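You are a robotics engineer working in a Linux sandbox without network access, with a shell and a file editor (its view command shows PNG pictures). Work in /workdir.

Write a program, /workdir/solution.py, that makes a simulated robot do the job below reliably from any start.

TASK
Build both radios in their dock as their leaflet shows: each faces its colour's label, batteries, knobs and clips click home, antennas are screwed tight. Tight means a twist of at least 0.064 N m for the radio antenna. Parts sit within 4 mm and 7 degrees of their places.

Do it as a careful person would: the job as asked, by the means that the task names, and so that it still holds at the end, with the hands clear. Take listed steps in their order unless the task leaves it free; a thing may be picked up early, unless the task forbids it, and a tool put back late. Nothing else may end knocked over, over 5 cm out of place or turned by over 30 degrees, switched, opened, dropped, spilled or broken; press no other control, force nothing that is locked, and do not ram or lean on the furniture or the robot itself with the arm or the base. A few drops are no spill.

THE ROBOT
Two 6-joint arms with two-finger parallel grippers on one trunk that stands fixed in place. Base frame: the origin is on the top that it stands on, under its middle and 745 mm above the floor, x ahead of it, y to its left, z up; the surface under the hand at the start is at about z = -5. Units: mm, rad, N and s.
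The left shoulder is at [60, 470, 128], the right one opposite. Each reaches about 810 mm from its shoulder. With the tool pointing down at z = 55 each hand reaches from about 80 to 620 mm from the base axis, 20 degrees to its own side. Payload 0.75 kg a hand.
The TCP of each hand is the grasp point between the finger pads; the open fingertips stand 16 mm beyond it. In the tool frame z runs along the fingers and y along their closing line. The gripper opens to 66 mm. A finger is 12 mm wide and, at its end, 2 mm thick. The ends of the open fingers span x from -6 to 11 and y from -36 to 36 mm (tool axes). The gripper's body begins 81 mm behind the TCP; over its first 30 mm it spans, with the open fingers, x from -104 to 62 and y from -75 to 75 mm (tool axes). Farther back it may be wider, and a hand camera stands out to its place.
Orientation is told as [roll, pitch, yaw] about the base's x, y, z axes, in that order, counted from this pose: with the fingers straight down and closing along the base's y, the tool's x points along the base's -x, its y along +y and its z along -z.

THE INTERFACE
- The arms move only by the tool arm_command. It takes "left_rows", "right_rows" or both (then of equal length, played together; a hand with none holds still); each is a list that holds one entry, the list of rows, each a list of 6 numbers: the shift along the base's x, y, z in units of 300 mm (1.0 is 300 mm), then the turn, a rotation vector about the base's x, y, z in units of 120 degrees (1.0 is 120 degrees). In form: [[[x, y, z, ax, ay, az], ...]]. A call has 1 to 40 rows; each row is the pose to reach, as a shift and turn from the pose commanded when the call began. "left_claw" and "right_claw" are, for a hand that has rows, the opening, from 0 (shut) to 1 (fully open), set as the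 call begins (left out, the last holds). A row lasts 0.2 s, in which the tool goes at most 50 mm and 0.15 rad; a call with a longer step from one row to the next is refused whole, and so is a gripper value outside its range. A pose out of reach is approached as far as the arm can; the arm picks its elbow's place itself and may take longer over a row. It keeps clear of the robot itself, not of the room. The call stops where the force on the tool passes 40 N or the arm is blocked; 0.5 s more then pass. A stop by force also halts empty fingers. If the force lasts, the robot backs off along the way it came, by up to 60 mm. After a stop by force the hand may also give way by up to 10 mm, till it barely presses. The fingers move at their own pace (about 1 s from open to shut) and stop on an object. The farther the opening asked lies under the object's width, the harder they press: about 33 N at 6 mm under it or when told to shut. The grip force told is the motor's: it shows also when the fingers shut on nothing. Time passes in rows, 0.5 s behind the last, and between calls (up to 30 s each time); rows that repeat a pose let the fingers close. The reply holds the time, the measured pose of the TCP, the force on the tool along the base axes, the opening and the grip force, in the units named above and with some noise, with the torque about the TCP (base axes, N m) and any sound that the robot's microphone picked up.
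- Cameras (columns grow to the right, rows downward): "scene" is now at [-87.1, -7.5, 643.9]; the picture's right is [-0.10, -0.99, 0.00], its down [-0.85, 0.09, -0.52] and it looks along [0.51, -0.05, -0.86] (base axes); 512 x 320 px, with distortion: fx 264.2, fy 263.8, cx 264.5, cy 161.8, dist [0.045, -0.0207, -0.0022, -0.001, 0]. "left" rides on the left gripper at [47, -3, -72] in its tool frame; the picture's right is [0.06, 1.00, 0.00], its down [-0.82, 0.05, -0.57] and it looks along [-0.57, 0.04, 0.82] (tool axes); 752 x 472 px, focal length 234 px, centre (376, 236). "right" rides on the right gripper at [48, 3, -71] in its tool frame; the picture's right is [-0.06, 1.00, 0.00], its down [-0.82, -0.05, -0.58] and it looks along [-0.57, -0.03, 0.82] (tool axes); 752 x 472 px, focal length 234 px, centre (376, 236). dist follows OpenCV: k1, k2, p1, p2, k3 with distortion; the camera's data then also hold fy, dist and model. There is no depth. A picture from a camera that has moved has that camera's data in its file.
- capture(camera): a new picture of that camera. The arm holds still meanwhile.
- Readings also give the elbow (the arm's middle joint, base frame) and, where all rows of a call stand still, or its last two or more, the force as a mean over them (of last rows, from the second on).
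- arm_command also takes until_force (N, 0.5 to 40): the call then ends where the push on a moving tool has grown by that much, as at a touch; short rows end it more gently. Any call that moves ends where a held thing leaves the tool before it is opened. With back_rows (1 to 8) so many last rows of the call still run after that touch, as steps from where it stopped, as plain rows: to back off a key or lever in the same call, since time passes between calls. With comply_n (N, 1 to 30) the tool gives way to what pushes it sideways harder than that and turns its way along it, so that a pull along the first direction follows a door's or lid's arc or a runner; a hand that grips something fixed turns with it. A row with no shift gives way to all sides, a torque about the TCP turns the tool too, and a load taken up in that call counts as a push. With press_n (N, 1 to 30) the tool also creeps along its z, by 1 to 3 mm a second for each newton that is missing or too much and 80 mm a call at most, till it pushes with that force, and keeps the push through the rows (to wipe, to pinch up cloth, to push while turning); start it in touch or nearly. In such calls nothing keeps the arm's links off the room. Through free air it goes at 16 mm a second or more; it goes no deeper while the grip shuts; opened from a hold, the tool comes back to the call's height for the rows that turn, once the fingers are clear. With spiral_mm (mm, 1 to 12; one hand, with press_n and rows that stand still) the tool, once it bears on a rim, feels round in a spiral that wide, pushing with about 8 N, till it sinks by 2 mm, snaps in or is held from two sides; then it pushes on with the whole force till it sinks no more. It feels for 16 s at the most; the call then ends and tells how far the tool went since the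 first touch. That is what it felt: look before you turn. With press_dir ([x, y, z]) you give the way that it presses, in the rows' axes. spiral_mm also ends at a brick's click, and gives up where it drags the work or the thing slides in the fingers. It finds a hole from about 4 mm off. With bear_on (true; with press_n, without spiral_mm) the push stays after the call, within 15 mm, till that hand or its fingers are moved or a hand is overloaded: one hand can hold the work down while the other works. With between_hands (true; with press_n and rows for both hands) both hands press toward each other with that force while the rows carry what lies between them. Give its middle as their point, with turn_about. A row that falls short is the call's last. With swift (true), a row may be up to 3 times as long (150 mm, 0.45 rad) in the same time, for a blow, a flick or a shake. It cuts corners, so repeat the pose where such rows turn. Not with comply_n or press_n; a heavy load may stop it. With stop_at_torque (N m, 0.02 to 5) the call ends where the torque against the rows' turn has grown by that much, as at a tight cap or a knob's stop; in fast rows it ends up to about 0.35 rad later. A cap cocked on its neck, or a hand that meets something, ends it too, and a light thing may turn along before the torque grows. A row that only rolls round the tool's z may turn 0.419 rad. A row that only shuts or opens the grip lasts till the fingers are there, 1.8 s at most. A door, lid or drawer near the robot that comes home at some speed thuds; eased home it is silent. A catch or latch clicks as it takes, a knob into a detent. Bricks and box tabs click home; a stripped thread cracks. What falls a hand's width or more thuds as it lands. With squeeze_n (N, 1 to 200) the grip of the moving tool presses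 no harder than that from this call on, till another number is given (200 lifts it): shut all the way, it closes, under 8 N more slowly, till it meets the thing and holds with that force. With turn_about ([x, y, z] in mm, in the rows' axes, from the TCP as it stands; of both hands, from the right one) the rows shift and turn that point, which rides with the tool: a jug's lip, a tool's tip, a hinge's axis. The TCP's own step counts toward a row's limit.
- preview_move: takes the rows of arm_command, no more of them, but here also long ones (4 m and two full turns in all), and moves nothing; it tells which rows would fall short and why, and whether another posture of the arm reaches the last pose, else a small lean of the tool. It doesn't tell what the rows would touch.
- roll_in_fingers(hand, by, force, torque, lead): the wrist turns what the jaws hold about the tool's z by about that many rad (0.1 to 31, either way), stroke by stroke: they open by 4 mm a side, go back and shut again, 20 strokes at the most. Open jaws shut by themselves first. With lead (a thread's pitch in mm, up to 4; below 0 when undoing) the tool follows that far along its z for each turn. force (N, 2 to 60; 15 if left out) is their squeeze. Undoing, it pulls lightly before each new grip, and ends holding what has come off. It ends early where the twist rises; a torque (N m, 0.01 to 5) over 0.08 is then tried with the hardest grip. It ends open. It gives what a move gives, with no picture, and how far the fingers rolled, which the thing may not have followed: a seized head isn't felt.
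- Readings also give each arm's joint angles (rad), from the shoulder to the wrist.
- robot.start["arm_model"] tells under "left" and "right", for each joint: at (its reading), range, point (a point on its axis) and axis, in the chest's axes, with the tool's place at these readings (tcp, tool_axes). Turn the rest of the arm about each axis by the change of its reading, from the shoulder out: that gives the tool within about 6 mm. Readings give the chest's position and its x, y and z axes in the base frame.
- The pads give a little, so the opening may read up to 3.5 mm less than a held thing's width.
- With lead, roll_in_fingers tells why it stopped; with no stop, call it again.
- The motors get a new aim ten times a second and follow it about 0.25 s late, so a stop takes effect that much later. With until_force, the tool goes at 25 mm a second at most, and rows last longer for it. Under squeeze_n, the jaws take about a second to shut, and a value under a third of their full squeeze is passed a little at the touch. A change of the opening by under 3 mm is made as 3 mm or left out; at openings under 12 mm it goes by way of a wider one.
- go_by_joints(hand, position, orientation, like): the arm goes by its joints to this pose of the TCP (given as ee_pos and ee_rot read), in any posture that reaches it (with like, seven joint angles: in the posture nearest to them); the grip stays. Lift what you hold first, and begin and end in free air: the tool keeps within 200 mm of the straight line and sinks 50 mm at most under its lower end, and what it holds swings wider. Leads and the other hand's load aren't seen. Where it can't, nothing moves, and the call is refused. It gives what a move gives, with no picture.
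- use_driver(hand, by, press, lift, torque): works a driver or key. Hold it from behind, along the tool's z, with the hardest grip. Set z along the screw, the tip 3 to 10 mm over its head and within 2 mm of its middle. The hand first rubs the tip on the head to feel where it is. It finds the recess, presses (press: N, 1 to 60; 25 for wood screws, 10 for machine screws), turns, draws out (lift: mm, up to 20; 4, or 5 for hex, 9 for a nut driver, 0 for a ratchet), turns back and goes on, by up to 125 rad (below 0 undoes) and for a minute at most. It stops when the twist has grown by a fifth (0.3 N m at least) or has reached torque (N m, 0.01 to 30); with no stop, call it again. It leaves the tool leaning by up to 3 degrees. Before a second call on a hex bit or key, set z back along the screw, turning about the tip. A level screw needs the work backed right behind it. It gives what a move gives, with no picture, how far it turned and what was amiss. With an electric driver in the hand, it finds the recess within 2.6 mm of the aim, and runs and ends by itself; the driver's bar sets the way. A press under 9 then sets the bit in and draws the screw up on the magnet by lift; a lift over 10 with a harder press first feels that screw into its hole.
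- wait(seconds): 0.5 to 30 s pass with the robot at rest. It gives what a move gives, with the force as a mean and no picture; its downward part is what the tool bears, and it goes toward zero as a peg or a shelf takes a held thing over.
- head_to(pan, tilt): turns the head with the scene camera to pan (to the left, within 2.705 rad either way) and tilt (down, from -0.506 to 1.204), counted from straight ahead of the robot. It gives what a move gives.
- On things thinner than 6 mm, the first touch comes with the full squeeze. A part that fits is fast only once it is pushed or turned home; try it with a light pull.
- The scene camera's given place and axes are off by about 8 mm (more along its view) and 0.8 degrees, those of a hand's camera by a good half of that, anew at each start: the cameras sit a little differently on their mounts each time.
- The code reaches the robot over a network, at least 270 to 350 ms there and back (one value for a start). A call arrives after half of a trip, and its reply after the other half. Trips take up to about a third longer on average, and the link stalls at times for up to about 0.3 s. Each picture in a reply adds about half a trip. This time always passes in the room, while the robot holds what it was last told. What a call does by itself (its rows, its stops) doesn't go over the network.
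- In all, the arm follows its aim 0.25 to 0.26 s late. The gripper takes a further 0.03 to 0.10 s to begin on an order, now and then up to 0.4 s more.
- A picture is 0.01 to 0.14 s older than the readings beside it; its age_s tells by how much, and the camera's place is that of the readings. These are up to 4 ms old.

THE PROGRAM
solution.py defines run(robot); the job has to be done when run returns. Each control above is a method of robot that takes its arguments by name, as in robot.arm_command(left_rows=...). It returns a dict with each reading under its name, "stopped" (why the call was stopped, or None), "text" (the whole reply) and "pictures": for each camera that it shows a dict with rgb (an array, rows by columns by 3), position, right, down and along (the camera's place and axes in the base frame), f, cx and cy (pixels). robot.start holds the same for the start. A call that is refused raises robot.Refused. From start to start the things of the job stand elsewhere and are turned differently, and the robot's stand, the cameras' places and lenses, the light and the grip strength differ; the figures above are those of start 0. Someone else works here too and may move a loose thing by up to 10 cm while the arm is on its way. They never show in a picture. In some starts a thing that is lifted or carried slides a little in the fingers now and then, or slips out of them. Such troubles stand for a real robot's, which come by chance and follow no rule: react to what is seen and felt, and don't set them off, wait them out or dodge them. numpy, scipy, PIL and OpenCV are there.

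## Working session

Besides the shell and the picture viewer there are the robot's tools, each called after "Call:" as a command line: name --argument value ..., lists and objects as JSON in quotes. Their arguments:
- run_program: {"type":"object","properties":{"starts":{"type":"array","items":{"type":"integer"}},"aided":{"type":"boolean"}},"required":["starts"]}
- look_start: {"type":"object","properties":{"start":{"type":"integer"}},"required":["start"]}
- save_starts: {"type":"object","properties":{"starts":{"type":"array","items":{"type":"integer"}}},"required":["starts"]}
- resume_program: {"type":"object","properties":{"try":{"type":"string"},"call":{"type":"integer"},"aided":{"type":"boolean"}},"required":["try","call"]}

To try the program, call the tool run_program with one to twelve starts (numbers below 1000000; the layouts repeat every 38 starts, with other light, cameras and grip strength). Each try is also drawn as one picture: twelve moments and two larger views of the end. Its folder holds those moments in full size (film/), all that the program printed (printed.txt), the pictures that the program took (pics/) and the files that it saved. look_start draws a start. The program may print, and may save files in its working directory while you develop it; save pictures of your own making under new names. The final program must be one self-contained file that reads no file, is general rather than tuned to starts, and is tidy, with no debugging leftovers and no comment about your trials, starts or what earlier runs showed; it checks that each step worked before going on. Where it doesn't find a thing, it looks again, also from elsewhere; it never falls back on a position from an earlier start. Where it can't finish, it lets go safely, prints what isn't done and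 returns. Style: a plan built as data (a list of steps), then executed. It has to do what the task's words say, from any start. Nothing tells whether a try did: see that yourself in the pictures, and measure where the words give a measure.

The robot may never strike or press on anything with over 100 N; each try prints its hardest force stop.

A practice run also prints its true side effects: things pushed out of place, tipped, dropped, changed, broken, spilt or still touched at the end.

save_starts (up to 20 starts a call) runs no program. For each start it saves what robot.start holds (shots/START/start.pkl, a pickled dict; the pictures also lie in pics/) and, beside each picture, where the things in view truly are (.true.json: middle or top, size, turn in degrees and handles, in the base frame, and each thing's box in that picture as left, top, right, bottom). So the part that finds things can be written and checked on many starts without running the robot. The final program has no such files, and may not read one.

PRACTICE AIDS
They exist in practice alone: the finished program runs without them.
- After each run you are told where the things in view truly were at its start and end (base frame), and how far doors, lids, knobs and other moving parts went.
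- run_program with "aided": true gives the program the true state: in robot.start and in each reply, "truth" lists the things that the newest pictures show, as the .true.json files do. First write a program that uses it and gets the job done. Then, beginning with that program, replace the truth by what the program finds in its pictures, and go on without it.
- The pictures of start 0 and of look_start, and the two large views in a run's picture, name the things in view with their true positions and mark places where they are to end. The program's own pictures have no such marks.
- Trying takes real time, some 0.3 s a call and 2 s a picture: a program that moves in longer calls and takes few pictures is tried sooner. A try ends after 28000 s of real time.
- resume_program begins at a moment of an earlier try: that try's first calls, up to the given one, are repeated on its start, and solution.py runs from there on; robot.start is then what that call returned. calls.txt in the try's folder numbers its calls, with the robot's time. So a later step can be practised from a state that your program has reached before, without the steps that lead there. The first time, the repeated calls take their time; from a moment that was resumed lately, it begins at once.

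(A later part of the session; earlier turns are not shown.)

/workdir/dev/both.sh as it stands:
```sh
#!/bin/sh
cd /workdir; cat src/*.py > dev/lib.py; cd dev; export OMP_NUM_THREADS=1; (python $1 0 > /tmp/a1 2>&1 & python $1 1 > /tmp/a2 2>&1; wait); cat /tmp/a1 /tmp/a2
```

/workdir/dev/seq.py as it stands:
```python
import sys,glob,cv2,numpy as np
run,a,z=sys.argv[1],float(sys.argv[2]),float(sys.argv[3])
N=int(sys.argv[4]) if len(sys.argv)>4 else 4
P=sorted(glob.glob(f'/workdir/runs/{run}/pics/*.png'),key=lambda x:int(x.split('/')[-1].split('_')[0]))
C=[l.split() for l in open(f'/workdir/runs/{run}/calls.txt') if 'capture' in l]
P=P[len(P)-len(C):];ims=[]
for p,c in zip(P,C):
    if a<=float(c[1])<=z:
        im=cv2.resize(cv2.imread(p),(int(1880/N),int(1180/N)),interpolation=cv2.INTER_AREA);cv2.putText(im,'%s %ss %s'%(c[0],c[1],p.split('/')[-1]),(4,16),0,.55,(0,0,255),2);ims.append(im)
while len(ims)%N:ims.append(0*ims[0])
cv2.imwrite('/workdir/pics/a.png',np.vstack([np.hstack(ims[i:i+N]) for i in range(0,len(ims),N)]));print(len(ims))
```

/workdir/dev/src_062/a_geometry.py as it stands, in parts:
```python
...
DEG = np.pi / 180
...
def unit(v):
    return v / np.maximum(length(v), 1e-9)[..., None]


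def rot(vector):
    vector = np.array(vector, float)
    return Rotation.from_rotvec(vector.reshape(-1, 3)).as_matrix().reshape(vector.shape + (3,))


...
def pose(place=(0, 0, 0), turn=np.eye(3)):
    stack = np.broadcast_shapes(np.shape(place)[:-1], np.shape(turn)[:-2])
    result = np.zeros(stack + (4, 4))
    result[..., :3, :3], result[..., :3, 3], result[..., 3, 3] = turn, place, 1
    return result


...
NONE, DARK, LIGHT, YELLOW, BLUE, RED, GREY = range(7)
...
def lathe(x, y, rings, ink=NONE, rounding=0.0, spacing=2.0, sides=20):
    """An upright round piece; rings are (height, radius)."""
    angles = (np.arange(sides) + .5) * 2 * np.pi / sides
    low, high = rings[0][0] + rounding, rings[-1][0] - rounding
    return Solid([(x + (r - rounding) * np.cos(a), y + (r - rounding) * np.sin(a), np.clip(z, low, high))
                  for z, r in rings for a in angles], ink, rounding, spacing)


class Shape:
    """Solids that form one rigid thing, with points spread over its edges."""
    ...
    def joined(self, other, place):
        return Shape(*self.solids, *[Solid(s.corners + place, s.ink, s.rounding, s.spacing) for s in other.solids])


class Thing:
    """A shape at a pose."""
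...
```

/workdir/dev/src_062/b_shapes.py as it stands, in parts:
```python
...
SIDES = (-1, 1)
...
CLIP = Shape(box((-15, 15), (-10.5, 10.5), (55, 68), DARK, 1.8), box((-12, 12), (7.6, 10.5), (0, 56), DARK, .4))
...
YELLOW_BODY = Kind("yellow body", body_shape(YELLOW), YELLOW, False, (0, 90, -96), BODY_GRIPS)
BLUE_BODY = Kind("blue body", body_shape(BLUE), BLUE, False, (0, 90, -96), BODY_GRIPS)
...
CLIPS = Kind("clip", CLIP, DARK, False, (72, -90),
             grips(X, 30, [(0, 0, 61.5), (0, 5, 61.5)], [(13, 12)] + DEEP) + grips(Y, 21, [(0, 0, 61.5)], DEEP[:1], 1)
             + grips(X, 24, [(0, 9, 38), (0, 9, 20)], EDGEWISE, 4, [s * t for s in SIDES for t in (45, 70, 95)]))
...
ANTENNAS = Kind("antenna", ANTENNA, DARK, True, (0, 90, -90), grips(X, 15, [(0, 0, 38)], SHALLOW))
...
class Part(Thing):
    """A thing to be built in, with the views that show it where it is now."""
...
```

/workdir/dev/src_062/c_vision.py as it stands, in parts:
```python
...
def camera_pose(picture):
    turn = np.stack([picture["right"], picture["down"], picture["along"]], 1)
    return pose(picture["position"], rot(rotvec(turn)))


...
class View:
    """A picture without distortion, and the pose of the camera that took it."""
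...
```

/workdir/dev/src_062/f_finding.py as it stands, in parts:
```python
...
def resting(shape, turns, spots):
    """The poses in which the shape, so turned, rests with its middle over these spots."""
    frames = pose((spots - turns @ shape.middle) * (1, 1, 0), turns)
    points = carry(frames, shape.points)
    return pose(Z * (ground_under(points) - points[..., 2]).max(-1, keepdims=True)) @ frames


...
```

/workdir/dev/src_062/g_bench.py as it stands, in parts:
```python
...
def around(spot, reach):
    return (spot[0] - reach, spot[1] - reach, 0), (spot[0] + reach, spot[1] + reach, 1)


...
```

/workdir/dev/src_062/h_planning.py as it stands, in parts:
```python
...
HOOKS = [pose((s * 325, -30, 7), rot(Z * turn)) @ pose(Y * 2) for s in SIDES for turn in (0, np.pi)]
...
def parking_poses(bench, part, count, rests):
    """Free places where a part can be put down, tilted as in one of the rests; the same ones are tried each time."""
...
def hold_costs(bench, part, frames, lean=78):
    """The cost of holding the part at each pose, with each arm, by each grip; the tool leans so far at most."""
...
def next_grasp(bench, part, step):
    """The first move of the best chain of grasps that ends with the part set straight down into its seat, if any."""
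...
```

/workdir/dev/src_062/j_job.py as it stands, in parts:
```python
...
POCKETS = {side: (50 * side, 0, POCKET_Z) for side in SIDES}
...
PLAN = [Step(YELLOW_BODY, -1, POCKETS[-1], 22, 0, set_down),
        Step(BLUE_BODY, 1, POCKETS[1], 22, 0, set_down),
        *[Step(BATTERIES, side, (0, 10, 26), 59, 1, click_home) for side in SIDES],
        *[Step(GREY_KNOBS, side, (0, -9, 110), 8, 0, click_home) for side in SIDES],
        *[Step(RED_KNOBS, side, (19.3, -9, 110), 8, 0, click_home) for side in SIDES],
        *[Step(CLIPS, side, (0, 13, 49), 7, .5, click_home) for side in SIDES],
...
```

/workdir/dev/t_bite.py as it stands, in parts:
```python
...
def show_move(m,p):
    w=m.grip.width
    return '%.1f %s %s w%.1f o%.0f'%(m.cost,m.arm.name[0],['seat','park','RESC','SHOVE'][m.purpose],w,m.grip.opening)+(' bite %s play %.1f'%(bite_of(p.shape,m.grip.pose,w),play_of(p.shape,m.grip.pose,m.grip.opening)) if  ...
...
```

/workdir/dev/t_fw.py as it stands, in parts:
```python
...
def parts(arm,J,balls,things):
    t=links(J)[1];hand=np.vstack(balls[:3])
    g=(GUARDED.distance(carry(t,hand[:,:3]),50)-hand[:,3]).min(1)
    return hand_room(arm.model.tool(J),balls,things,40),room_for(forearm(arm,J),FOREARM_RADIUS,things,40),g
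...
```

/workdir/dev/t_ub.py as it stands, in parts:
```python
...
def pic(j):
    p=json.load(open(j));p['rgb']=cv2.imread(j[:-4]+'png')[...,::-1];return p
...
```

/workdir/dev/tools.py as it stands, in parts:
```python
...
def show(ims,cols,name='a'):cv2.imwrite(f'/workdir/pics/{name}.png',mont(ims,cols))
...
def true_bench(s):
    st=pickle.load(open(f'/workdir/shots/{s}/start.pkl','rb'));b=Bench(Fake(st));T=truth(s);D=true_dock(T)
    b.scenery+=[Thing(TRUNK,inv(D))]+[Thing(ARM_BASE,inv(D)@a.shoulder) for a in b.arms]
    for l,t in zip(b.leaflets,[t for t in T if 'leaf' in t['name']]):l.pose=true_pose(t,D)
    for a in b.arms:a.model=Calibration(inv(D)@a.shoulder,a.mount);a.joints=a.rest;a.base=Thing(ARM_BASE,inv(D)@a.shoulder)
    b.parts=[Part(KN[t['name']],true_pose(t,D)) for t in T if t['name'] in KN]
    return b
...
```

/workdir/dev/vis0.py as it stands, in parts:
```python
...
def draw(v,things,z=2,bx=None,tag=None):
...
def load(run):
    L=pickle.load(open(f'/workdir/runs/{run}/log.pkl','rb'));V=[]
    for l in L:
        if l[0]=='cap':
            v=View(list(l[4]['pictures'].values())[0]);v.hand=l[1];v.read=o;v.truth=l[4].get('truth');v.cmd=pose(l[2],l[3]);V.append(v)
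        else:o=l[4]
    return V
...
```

View /workdir/runs/062_start7616/film.png

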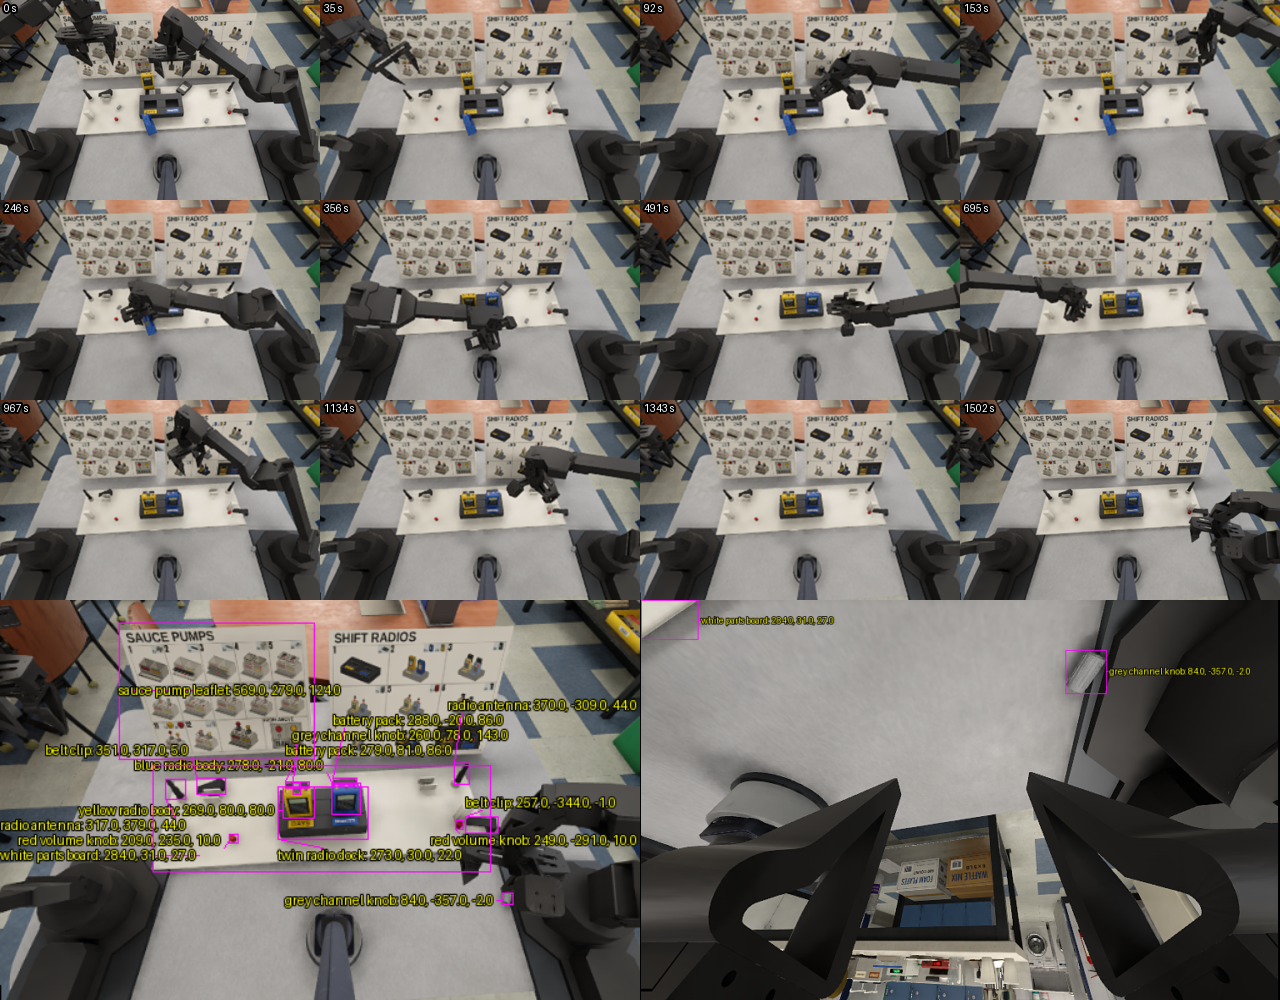

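View /workdir/pics/a.png

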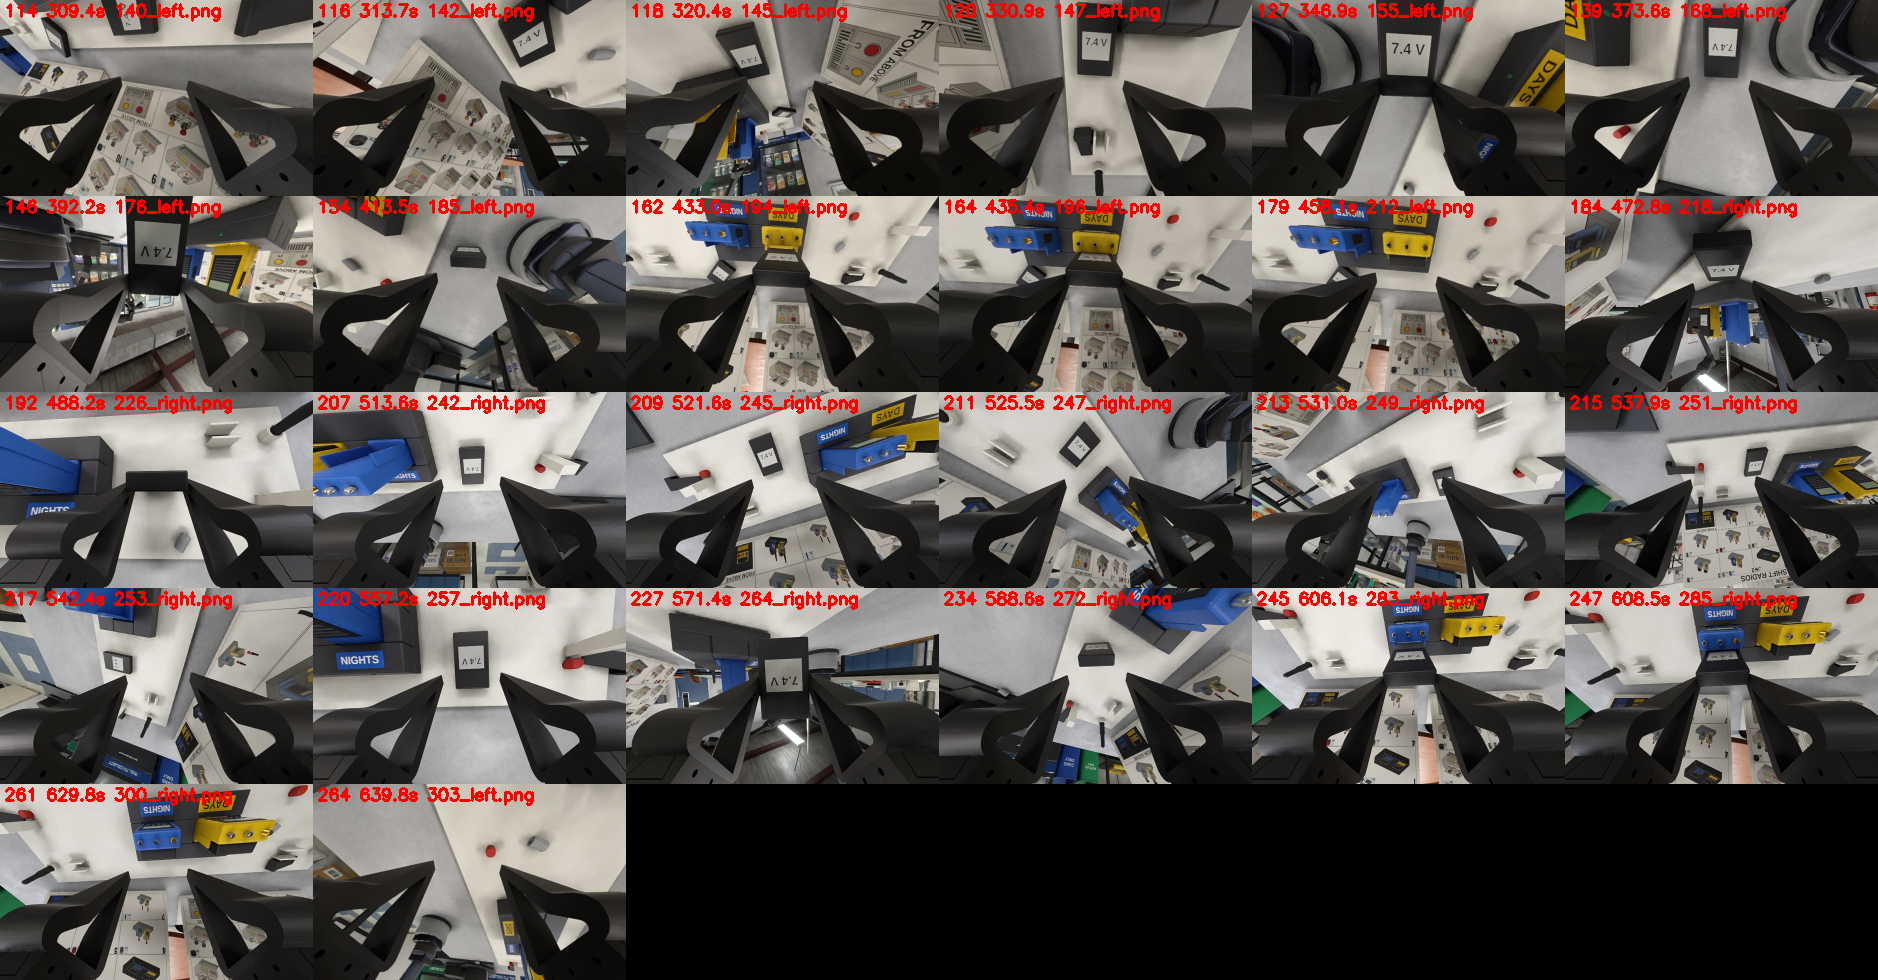

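```bash
cd /workdir && cat > dev/t_62b.py <<'E'
from t_ub import *
run='062_start7616';c=np.array([283,30,90.]);C=[]
for j in glob.glob(f'/workdir/runs/{run}/pics/*t.json'):
    k=int(j.split('/')[-1].split('_')[0]);p=json.load(open(j));e=np.array(p['position'])
    d=unit(c-e)
    if k>305 and d@p['along']>.7 and d@p['down']<-.1:C.append((d[0],j))
ims=[]
for _,j in sorted(C)[:3]:
    p=pic(j);v=View(p,camera_pose(p));ims.append(draw(v,[],3,around(v,c,80),j[-14:]))
for n in ('194_left','283_right','226_right'):
    p=pic(f'/workdir/runs/{run}/pics/{n}.json');v=View(p,camera_pose(p));ims.append(draw(v,[],1.6,(226,60,526,360),n))
show(ims,3)
E
cd dev; python t_62b.py
```

```text
(no output)
```

View /workdir/pics/a.png

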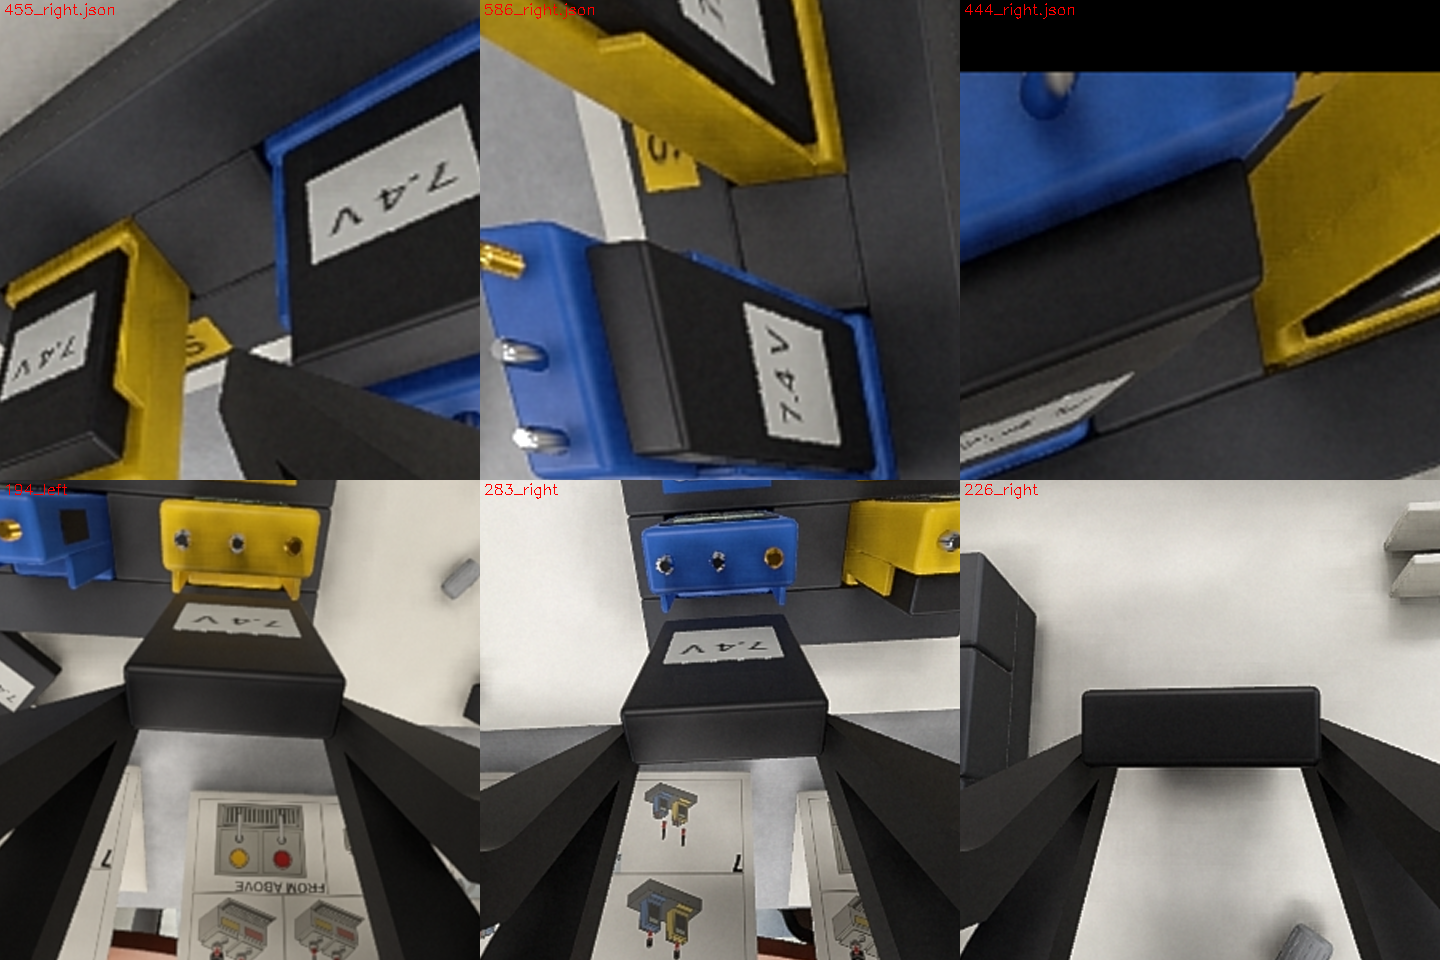

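```bash
cd /workdir && python dev/seq.py 062_start7618 1270 1720 7
```

```text
42
```

View /workdir/pics/a.png

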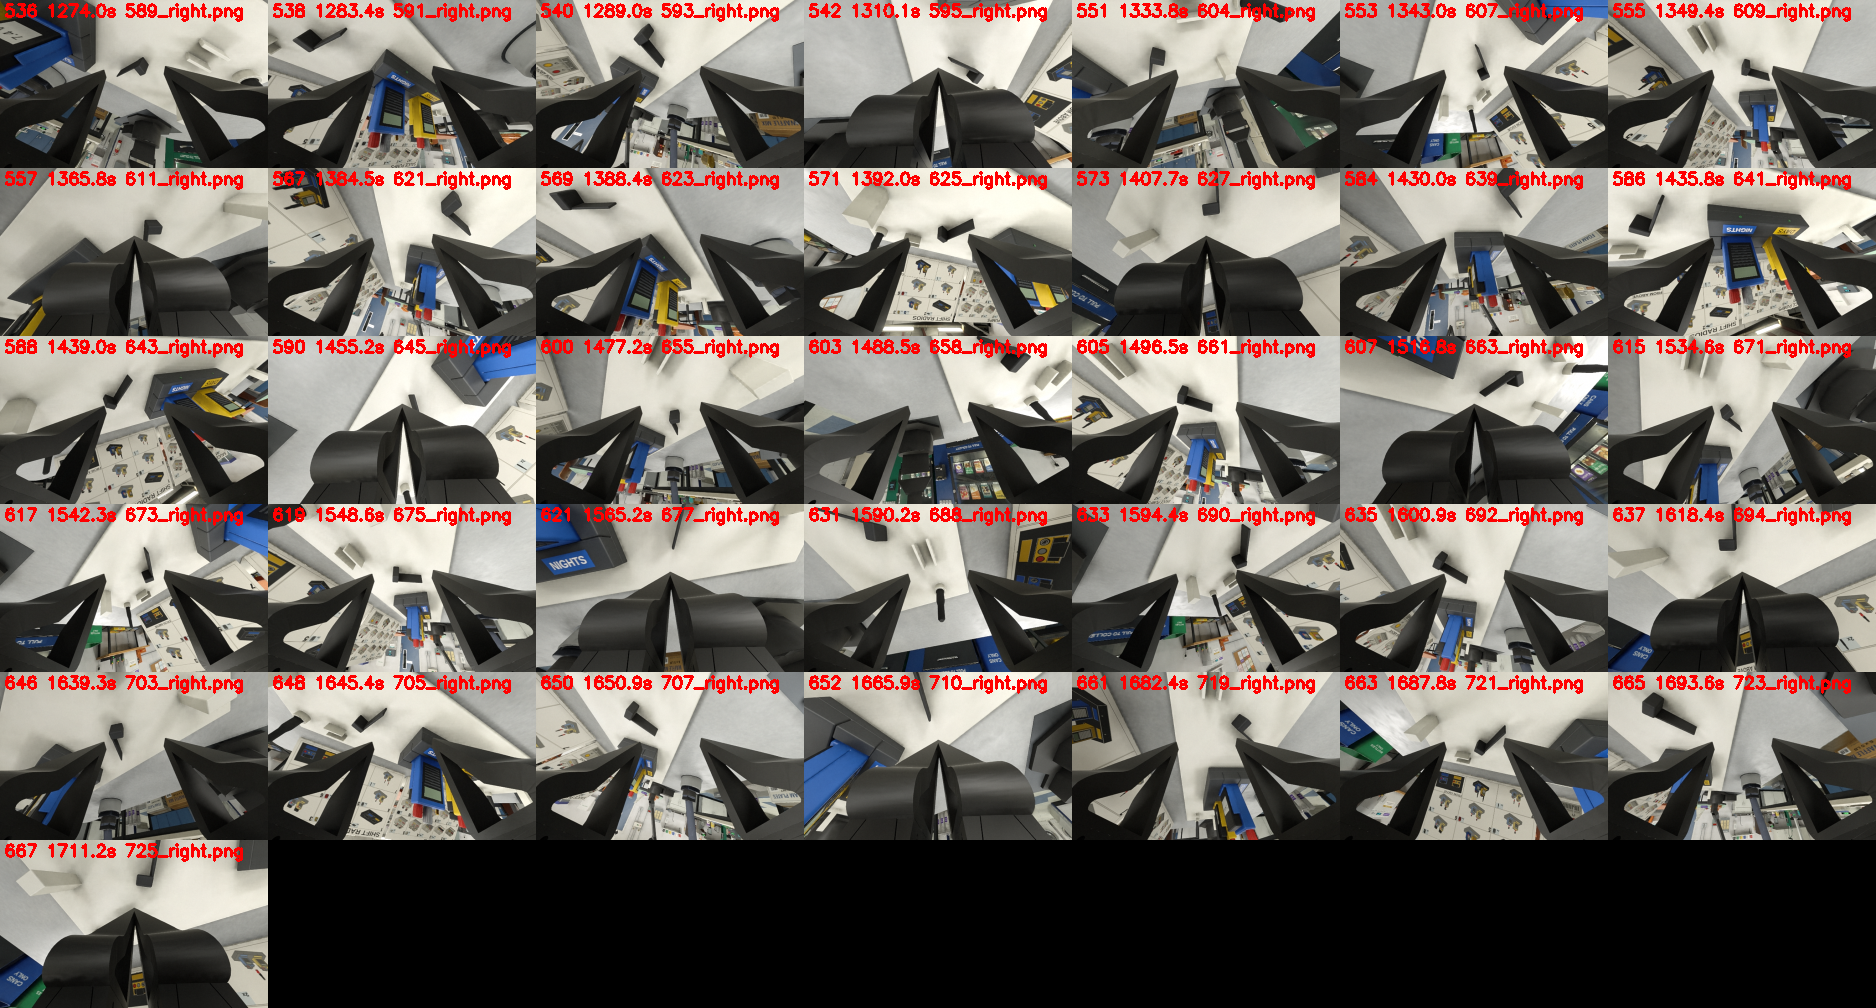

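Call:
save_starts --starts '[7616,7618,7626,7636,7674]'

```text
shots/7616: start.pkl, pics/000_scene.true.json, pics/000_right.true.json, pics/000_left.true.json
shots/7618: start.pkl, pics/000_scene.true.json, pics/000_right.true.json, pics/000_left.true.json
shots/7626: start.pkl, pics/000_scene.true.json, pics/000_right.true.json, pics/000_left.true.json
shots/7636: start.pkl, pics/000_scene.true.json, pics/000_right.true.json, pics/000_left.true.json
shots/7674: start.pkl, pics/000_scene.true.json, pics/000_right.true.json, pics/000_left.true.json
```

```bash
cd /workdir && python dev/seq.py 062_start7618 1040 1275 6; cat > dev/t_62c.py <<'E'
from t_bite import *
def cleared(s):
    b=true_bench(s);b.parts=[p for p in b.parts if p.kind is ANTENNAS]
    for side,k in ((-1,YELLOW_BODY),(1,BLUE_BODY)):
        r=Part(k,pose(POCKETS[side]));b.parts.append(r);b.radios[side]=r
        for st in PLAN[2:8]:
            if st.side==side:r.shape=r.shape.joined(st.kind.shape,st.seat)
    return b
if __name__=='__main__':
  b=cleared(18);sgn=SIDES[int(sys.argv[1])]
  for yaw in range(0,360,60):
    for tilt in (90,87):
      p=Part(CLIPS,resting(CLIP,rot(Z*yaw*DEG)@rot(Y*sgn*tilt*DEG),np.array([185,-30,0.])));b.parts.append(p);t=time.time()
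      print(sgn,yaw,tilt,'%.1f'%hold_costs(b,p,p.pose[None]).min(),[(show_move(m,p),m.end[2,:3]) for m in next_grasp(b,p,PLAN[9])],'%.0fs'%(time.time()-t));b.parts.remove(p)
E
sh dev/both.sh t_62c.py; grep -n "def turns_of" -A22 src/f_finding.py; grep -n "def laid_flat" -A12 src/f_finding.py;  grep -n "def resting" -A12 src/*.py
```

```text
18
-1 0 90 2.1 [] 6s
-1 0 87 2.2 [] 6s
-1 60 90 2.1 [] 6s
-1 60 87 2.1 [] 6s
-1 120 90 2.1 [] 5s
-1 120 87 2.1 [] 5s
-1 180 90 2.1 [] 5s
-1 180 87 2.1 [] 6s
-1 240 90 2.1 [] 6s
-1 240 87 2.1 [] 6s
-1 300 90 2.4 [] 6s
-1 300 87 2.2 [] 6s
1 0 90 2.1 [] 6s
1 0 87 2.1 [] 6s
1 60 90 2.1 [] 6s
1 60 87 2.1 [] 6s
1 120 90 2.4 [] 5s
1 120 87 2.2 [] 5s
1 180 90 2.1 [] 5s
1 180 87 2.2 [] 6s
1 240 90 2.1 [] 6s
1 240 87 2.1 [] 6s
1 300 90 2.1 [] 6s
1 300 87 2.1 [] 6s
78:def turns_of(kind, spacing):
79-    """Turns by which a part may lie, with headings so many degrees apart, and how unlikely each is."""
80-    if kind.round:
81-        tilts = [(X * 0, 0), (X * 90, 0), (X * 60, .1)] + ([] if kind in KNOBS else [(X * 105, .1), (X * 30, .1)])
82-    else:
83-        tilts = [(X * tilt, 0) for tilt in {*kind.rests, 0, 90, 180}] + [(Y * 90, 0), (Y * -90, 0)]
84-        tilts += [(axis * tilt, .1) for axis in (X, Y) for tilt in (-140, -110, -70, -45, -20, 20, 40, 60, 110, 140)]
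85-    for tilt, penalty in tilts:
86-        circle = 1 if kind.round and tilt[0] == 0 else 180 if kind in KNOBS and tilt[0] == 90 else 360
87-        for heading in range(0, circle, spacing):
88-            yield rot(Z * heading * DEG) @ rot(tilt * DEG), penalty
89-
90-
91-def laid_flat(part):
92-    """Parts like this one that lie along it on the ground, in each of their rests and either way round."""
93-    heading = np.arctan2(part.pose[0, 2], -part.pose[1, 2])
94-    turns = [rot(Z * (heading + half)) @ rot(X * tilt * DEG) for tilt in part.kind.rests for half in (0, np.pi)]
95-    return [Part(part.kind, resting(part.shape, turn, part.middle), part.views) for turn in turns]
96-
97-
98-def rough_poses(kind, patch, clues, count):
99-    """Poses of a part's middle, resting on the patch, in which the part lies best within its ink."""
100-    shape, found = kind.shape, []
91:def laid_flat(part):
92-    """Parts like this one that lie along it on the ground, in each of their rests and either way round."""
93-    heading = np.arctan2(part.pose[0, 2], -part.pose[1, 2])
94-    turns = [rot(Z * (heading + half)) @ rot(X * tilt * DEG) for tilt in part.kind.rests for half in (0, np.pi)]
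95-    return [Part(part.kind, resting(part.shape, turn, part.middle), part.views) for turn in turns]
96-
97-
98-def rough_poses(kind, patch, clues, count):
99-    """Poses of a part's middle, resting on the patch, in which the part lies best within its ink."""
100-    shape, found = kind.shape, []
101-    low, high = patch.min(0) - shape.radius * np.array([1.6, 1.6, .1]), patch.max(0) + 1.8 * shape.radius
102-    spacing = max(shape.radius / 20, np.prod(high - low) ** (1 / 3) / 60)
103-    volume = np.pad(agreement(clues, lattice(low, high, spacing)), 1, constant_values=-2)
src/f_finding.py:47:def resting(shape, turns, spots):
src/f_finding.py-48-    """The poses in which the shape, so turned, rests with its middle over these spots."""
src/f_finding.py-49-    frames = pose((spots - turns @ shape.middle) * (1, 1, 0), turns)
src/f_finding.py-50-    points = carry(frames, shape.points)
src/f_finding.py-51-    return pose(Z * (ground_under(points) - points[..., 2]).max(-1, keepdims=True)) @ frames
src/f_finding.py-52-
src/f_finding.py-53-
src/f_finding.py-54-def lattice(low, high, spacing):
src/f_finding.py-55-    return np.stack(np.meshgrid(*[np.arange(a, b, spacing, np.float32) for a, b in zip(low, high)], indexing="ij"), -1)
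src/f_finding.py-56-
src/f_finding.py-57-
src/f_finding.py-58-def agreement(clues, points):
src/f_finding.py-59-    """How well the views agree (1 at best) that these points lie in the ink; a clue is a view and its evidence."""
```

View /workdir/pics/a.png

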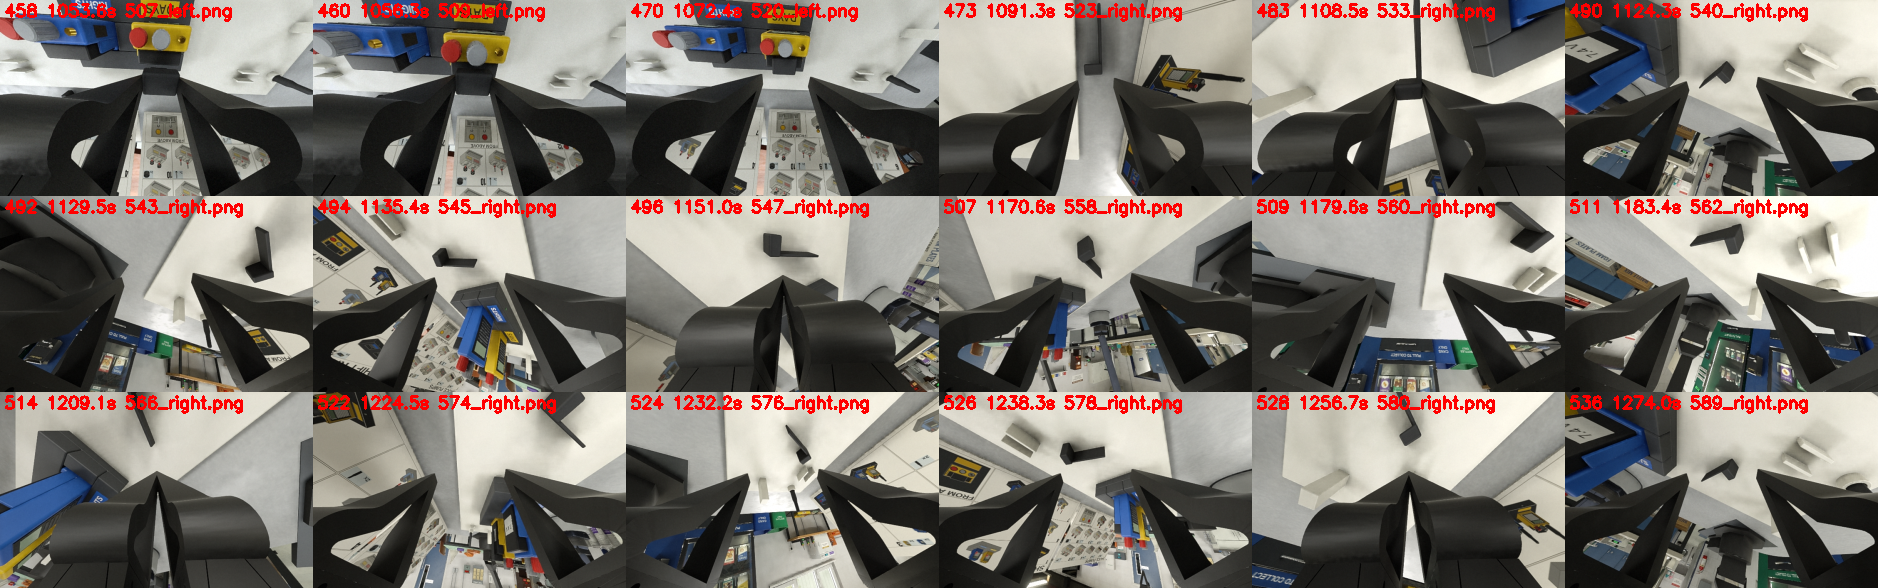

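```bash
cd /workdir && cat > dev/t_62d.py <<'E'
from t_62c import *
if len(sys.argv)>2:lib.GUARDED=Thing(Shape(*[lathe(0, 0, [(-160, radius), (top, radius)], NONE, 12, 30) for top, radius in ((-41, 111), (70, 60))]))
W=np.array([g.width for g in CLIPS.grips])
print([(np.round(np.arctan2(g.pose[0,2],-g.pose[2,2])/DEG),g.pose[1,1]) for g in CLIPS.grips if g.width==21][::2])
for s in range(38):
    b=cleared(s);p=Part(CLIPS,resting(CLIP,rot(Y*90*DEG),np.array([185,-30,0.])));b.parts.append(p)
    H=hold_costs(b,p,np.array(HOOKS));o=[]
    for sg in SIDES:
        S=hold_costs(b,p,parking_poses(b,p,40,[rot(Y*sg*90*DEG)])).min(0)
        o.append((H+S).min((1,2)).round())
    print(s,*o,'X',H[:,:,W!=21].min((1,2)).round())
E
cd dev; (python t_62d.py 0 > /tmp/a1 & python t_62d.py 0 old > /tmp/a2; wait); paste /tmp/a1 /tmp/a2 | cut -c1-400
```

```text
[(np.float64(0.0), np.float64(-1.0)), (np.float64(15.0), np.float64(-1.0)), (np.float64(30.0), np.float64(-1.0)), (np.float64(38.0), np.float64(-1.0)), (np.float64(45.0), np.float64(-1.0)), (np.float64(52.0), np.float64(-1.0)), (np.float64(60.0), np.float64(-1.0)), (np.float64(75.0), np.float64(-1.0)), (np.float64(90.0), np.float64(-1.0)), (np.float64(105.0), np.float64(-1.0)), (np.float64(120.0),
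0 [inf inf inf inf] [inf inf inf inf] X [3. 3. 3. 3.]	0 [inf inf inf inf] [inf inf inf inf] X [3. 3. 3. 3.]
1 [inf inf inf inf] [inf inf inf inf] X [3. 3. 3. 3.]	1 [inf inf inf inf] [inf inf inf inf] X [3. 3. 3. 3.]
2 [inf inf inf inf] [inf inf inf inf] X [3. 3. 3. 3.]	2 [inf inf inf inf] [inf inf inf inf] X [3. 3. 3. 3.]
3 [inf inf inf inf] [inf inf inf inf] X [3. 3. 3. 3.]	3 [inf inf inf inf] [inf inf inf inf] X [3. 3. 3. 3.]
4 [inf inf inf inf] [inf inf inf inf] X [3. 3. 3. 3.]	4 [inf inf inf inf] [inf inf inf inf] X [3. 3. 3. 3.]
5 [inf inf inf inf] [inf inf inf inf] X [3. 3. 3. 3.]	5 [inf inf inf inf] [inf inf inf inf] X [3. 3. 3. 3.]
6 [inf inf inf inf] [inf inf inf inf] X [3. 3. 3. 3.]	6 [inf inf inf inf] [inf inf inf inf] X [3. 3. 3. 3.]
7 [inf inf inf inf] [inf inf inf inf] X [3. 3. 3. 3.]	7 [inf inf inf inf] [inf inf inf inf] X [3. 3. 3. 3.]
8 [inf inf inf inf] [inf inf inf inf] X [3. 3. 3. 3.]	8 [inf inf inf inf] [inf inf inf inf] X [3. 3. 3. 3.]
9 [inf inf inf inf] [inf inf inf inf] X [3. 3. 3. 3.]	9 [inf inf inf inf] [inf inf inf inf] X [3. 3. 3. 3.]
10 [inf inf inf inf] [inf inf inf inf] X [3. 3. 3. 3.]	10 [inf inf inf inf] [inf inf inf inf] X [3. 3. 3. 3.]
11 [inf inf inf inf] [inf inf inf inf] X [3. 3. 3. 3.]	11 [inf inf inf inf] [inf inf inf inf] X [3. 3. 3. 3.]
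12 [inf inf inf inf] [inf inf inf inf] X [3. 3. 3. 3.]	12 [inf inf inf inf] [inf inf inf inf] X [3. 3. 3. 3.]
13 [inf inf inf inf] [inf inf inf inf] X [3. 3. 3. 3.]	13 [inf inf inf inf] [inf inf inf inf] X [3. 3. 3. 3.]
14 [inf inf inf inf] [inf inf inf inf] X [3. 3. 3. 3.]	14 [inf inf inf inf] [inf inf inf inf] X [3. 3. 3. 3.]
15 [inf inf inf inf] [inf inf inf inf] X [3. 3. 3. 3.]	15 [inf inf inf inf] [inf inf inf inf] X [3. 3. 3. 3.]
16 [inf inf inf inf] [inf inf inf inf] X [3. 3. 3. 3.]	16 [inf inf inf inf] [inf inf inf inf] X [3. 3. 3. 3.]
17 [inf inf inf inf] [inf inf inf inf] X [3. 3. 3. 3.]	17 [inf inf inf inf] [inf inf inf inf] X [3. 3. 3. 3.]
18 [inf inf inf inf] [inf inf inf inf] X [3. 3. 3. 3.]	18 [inf inf inf inf] [inf inf inf inf] X [3. 3. 3. 3.]
19 [inf inf inf inf] [inf inf inf inf] X [3. 3. 3. 3.]	19 [inf inf inf inf] [inf inf inf inf] X [3. 3. 3. 3.]
20 [inf inf inf inf] [inf inf inf inf] X [3. 3. 3. 3.]	20 [inf inf inf inf] [inf inf inf inf] X [3. 3. 3. 3.]
21 [inf inf inf inf] [inf inf inf inf] X [3. 3. 3. 3.]	21 [inf inf inf inf] [inf inf inf inf] X [3. 3. 3. 3.]
22 [inf inf inf inf] [inf inf inf inf] X [3. 3. 3. 3.]	22 [inf inf inf inf] [inf inf inf inf] X [3. 3. 3. 3.]
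23 [inf inf inf inf] [inf inf inf inf] X [3. 3. 3. 3.]	23 [inf inf inf inf] [inf inf inf inf] X [3. 3. 3. 3.]
24 [inf inf inf inf] [inf inf inf inf] X [3. 3. 3. 3.]	24 [inf inf inf inf] [inf inf inf inf] X [3. 3. 3. 3.]
25 [inf inf inf inf] [inf inf inf inf] X [3. 3. 3. 3.]	25 [inf inf inf inf] [inf inf inf inf] X [3. 3. 3. 3.]
26 [inf inf inf inf] [inf inf inf inf] X [3. 3. 3. 3.]	26 [inf inf inf inf] [inf inf inf inf] X [3. 3. 3. 3.]
27 [inf inf inf inf] [inf inf inf inf] X [3. 3. 3. 3.]	27 [inf inf inf inf] [inf inf inf inf] X [3. 3. 3. 3.]
28 [inf inf inf inf] [inf inf inf inf] X [3. 3. 3. 3.]	28 [inf inf inf inf] [inf inf inf inf] X [3. 3. 3. 3.]
29 [inf inf inf inf] [inf inf inf inf] X [3. 3. 3. 3.]	29 [inf inf inf inf] [inf inf inf inf] X [3. 3. 3. 3.]
30 [inf inf inf inf] [inf inf inf inf] X [3. 3. 3. 3.]	30 [inf inf inf inf] [inf inf inf inf] X [3. 3. 3. 3.]
31 [inf inf inf inf] [inf inf inf inf] X [3. 3. 3. 3.]	31 [inf inf inf inf] [inf inf inf inf] X [3. 3. 3. 3.]
32 [inf inf inf inf] [inf inf inf inf] X [3. 3. 3. 3.]	32 [inf inf inf inf] [inf inf inf inf] X [3. 3. 3. 3.]
33 [inf inf inf inf] [inf inf inf inf] X [3. 3. 3. 3.]	33 [inf inf inf inf] [inf inf inf inf] X [3. 3. 3. 3.]
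34 [inf inf inf inf] [inf inf inf inf] X [3. 3. 3. 3.]	34 [inf inf inf inf] [inf inf inf inf] X [3. 3. 3. 3.]
35 [inf inf inf inf] [inf inf inf inf] X [3. 3. 3. 3.]	35 [inf inf inf inf] [inf inf inf inf] X [3. 3. 3. 3.]
36 [inf inf inf inf] [inf inf inf inf] X [3. 3. 3. 3.]	36 [inf inf inf inf] [inf inf inf inf] X [3. 3. 3. 3.]
37 [inf inf inf inf] [inf inf inf inf] X [3. 3. 3. 3.]	37 [inf inf inf inf] [inf inf inf inf] X [3. 3. 3. 3.]
```

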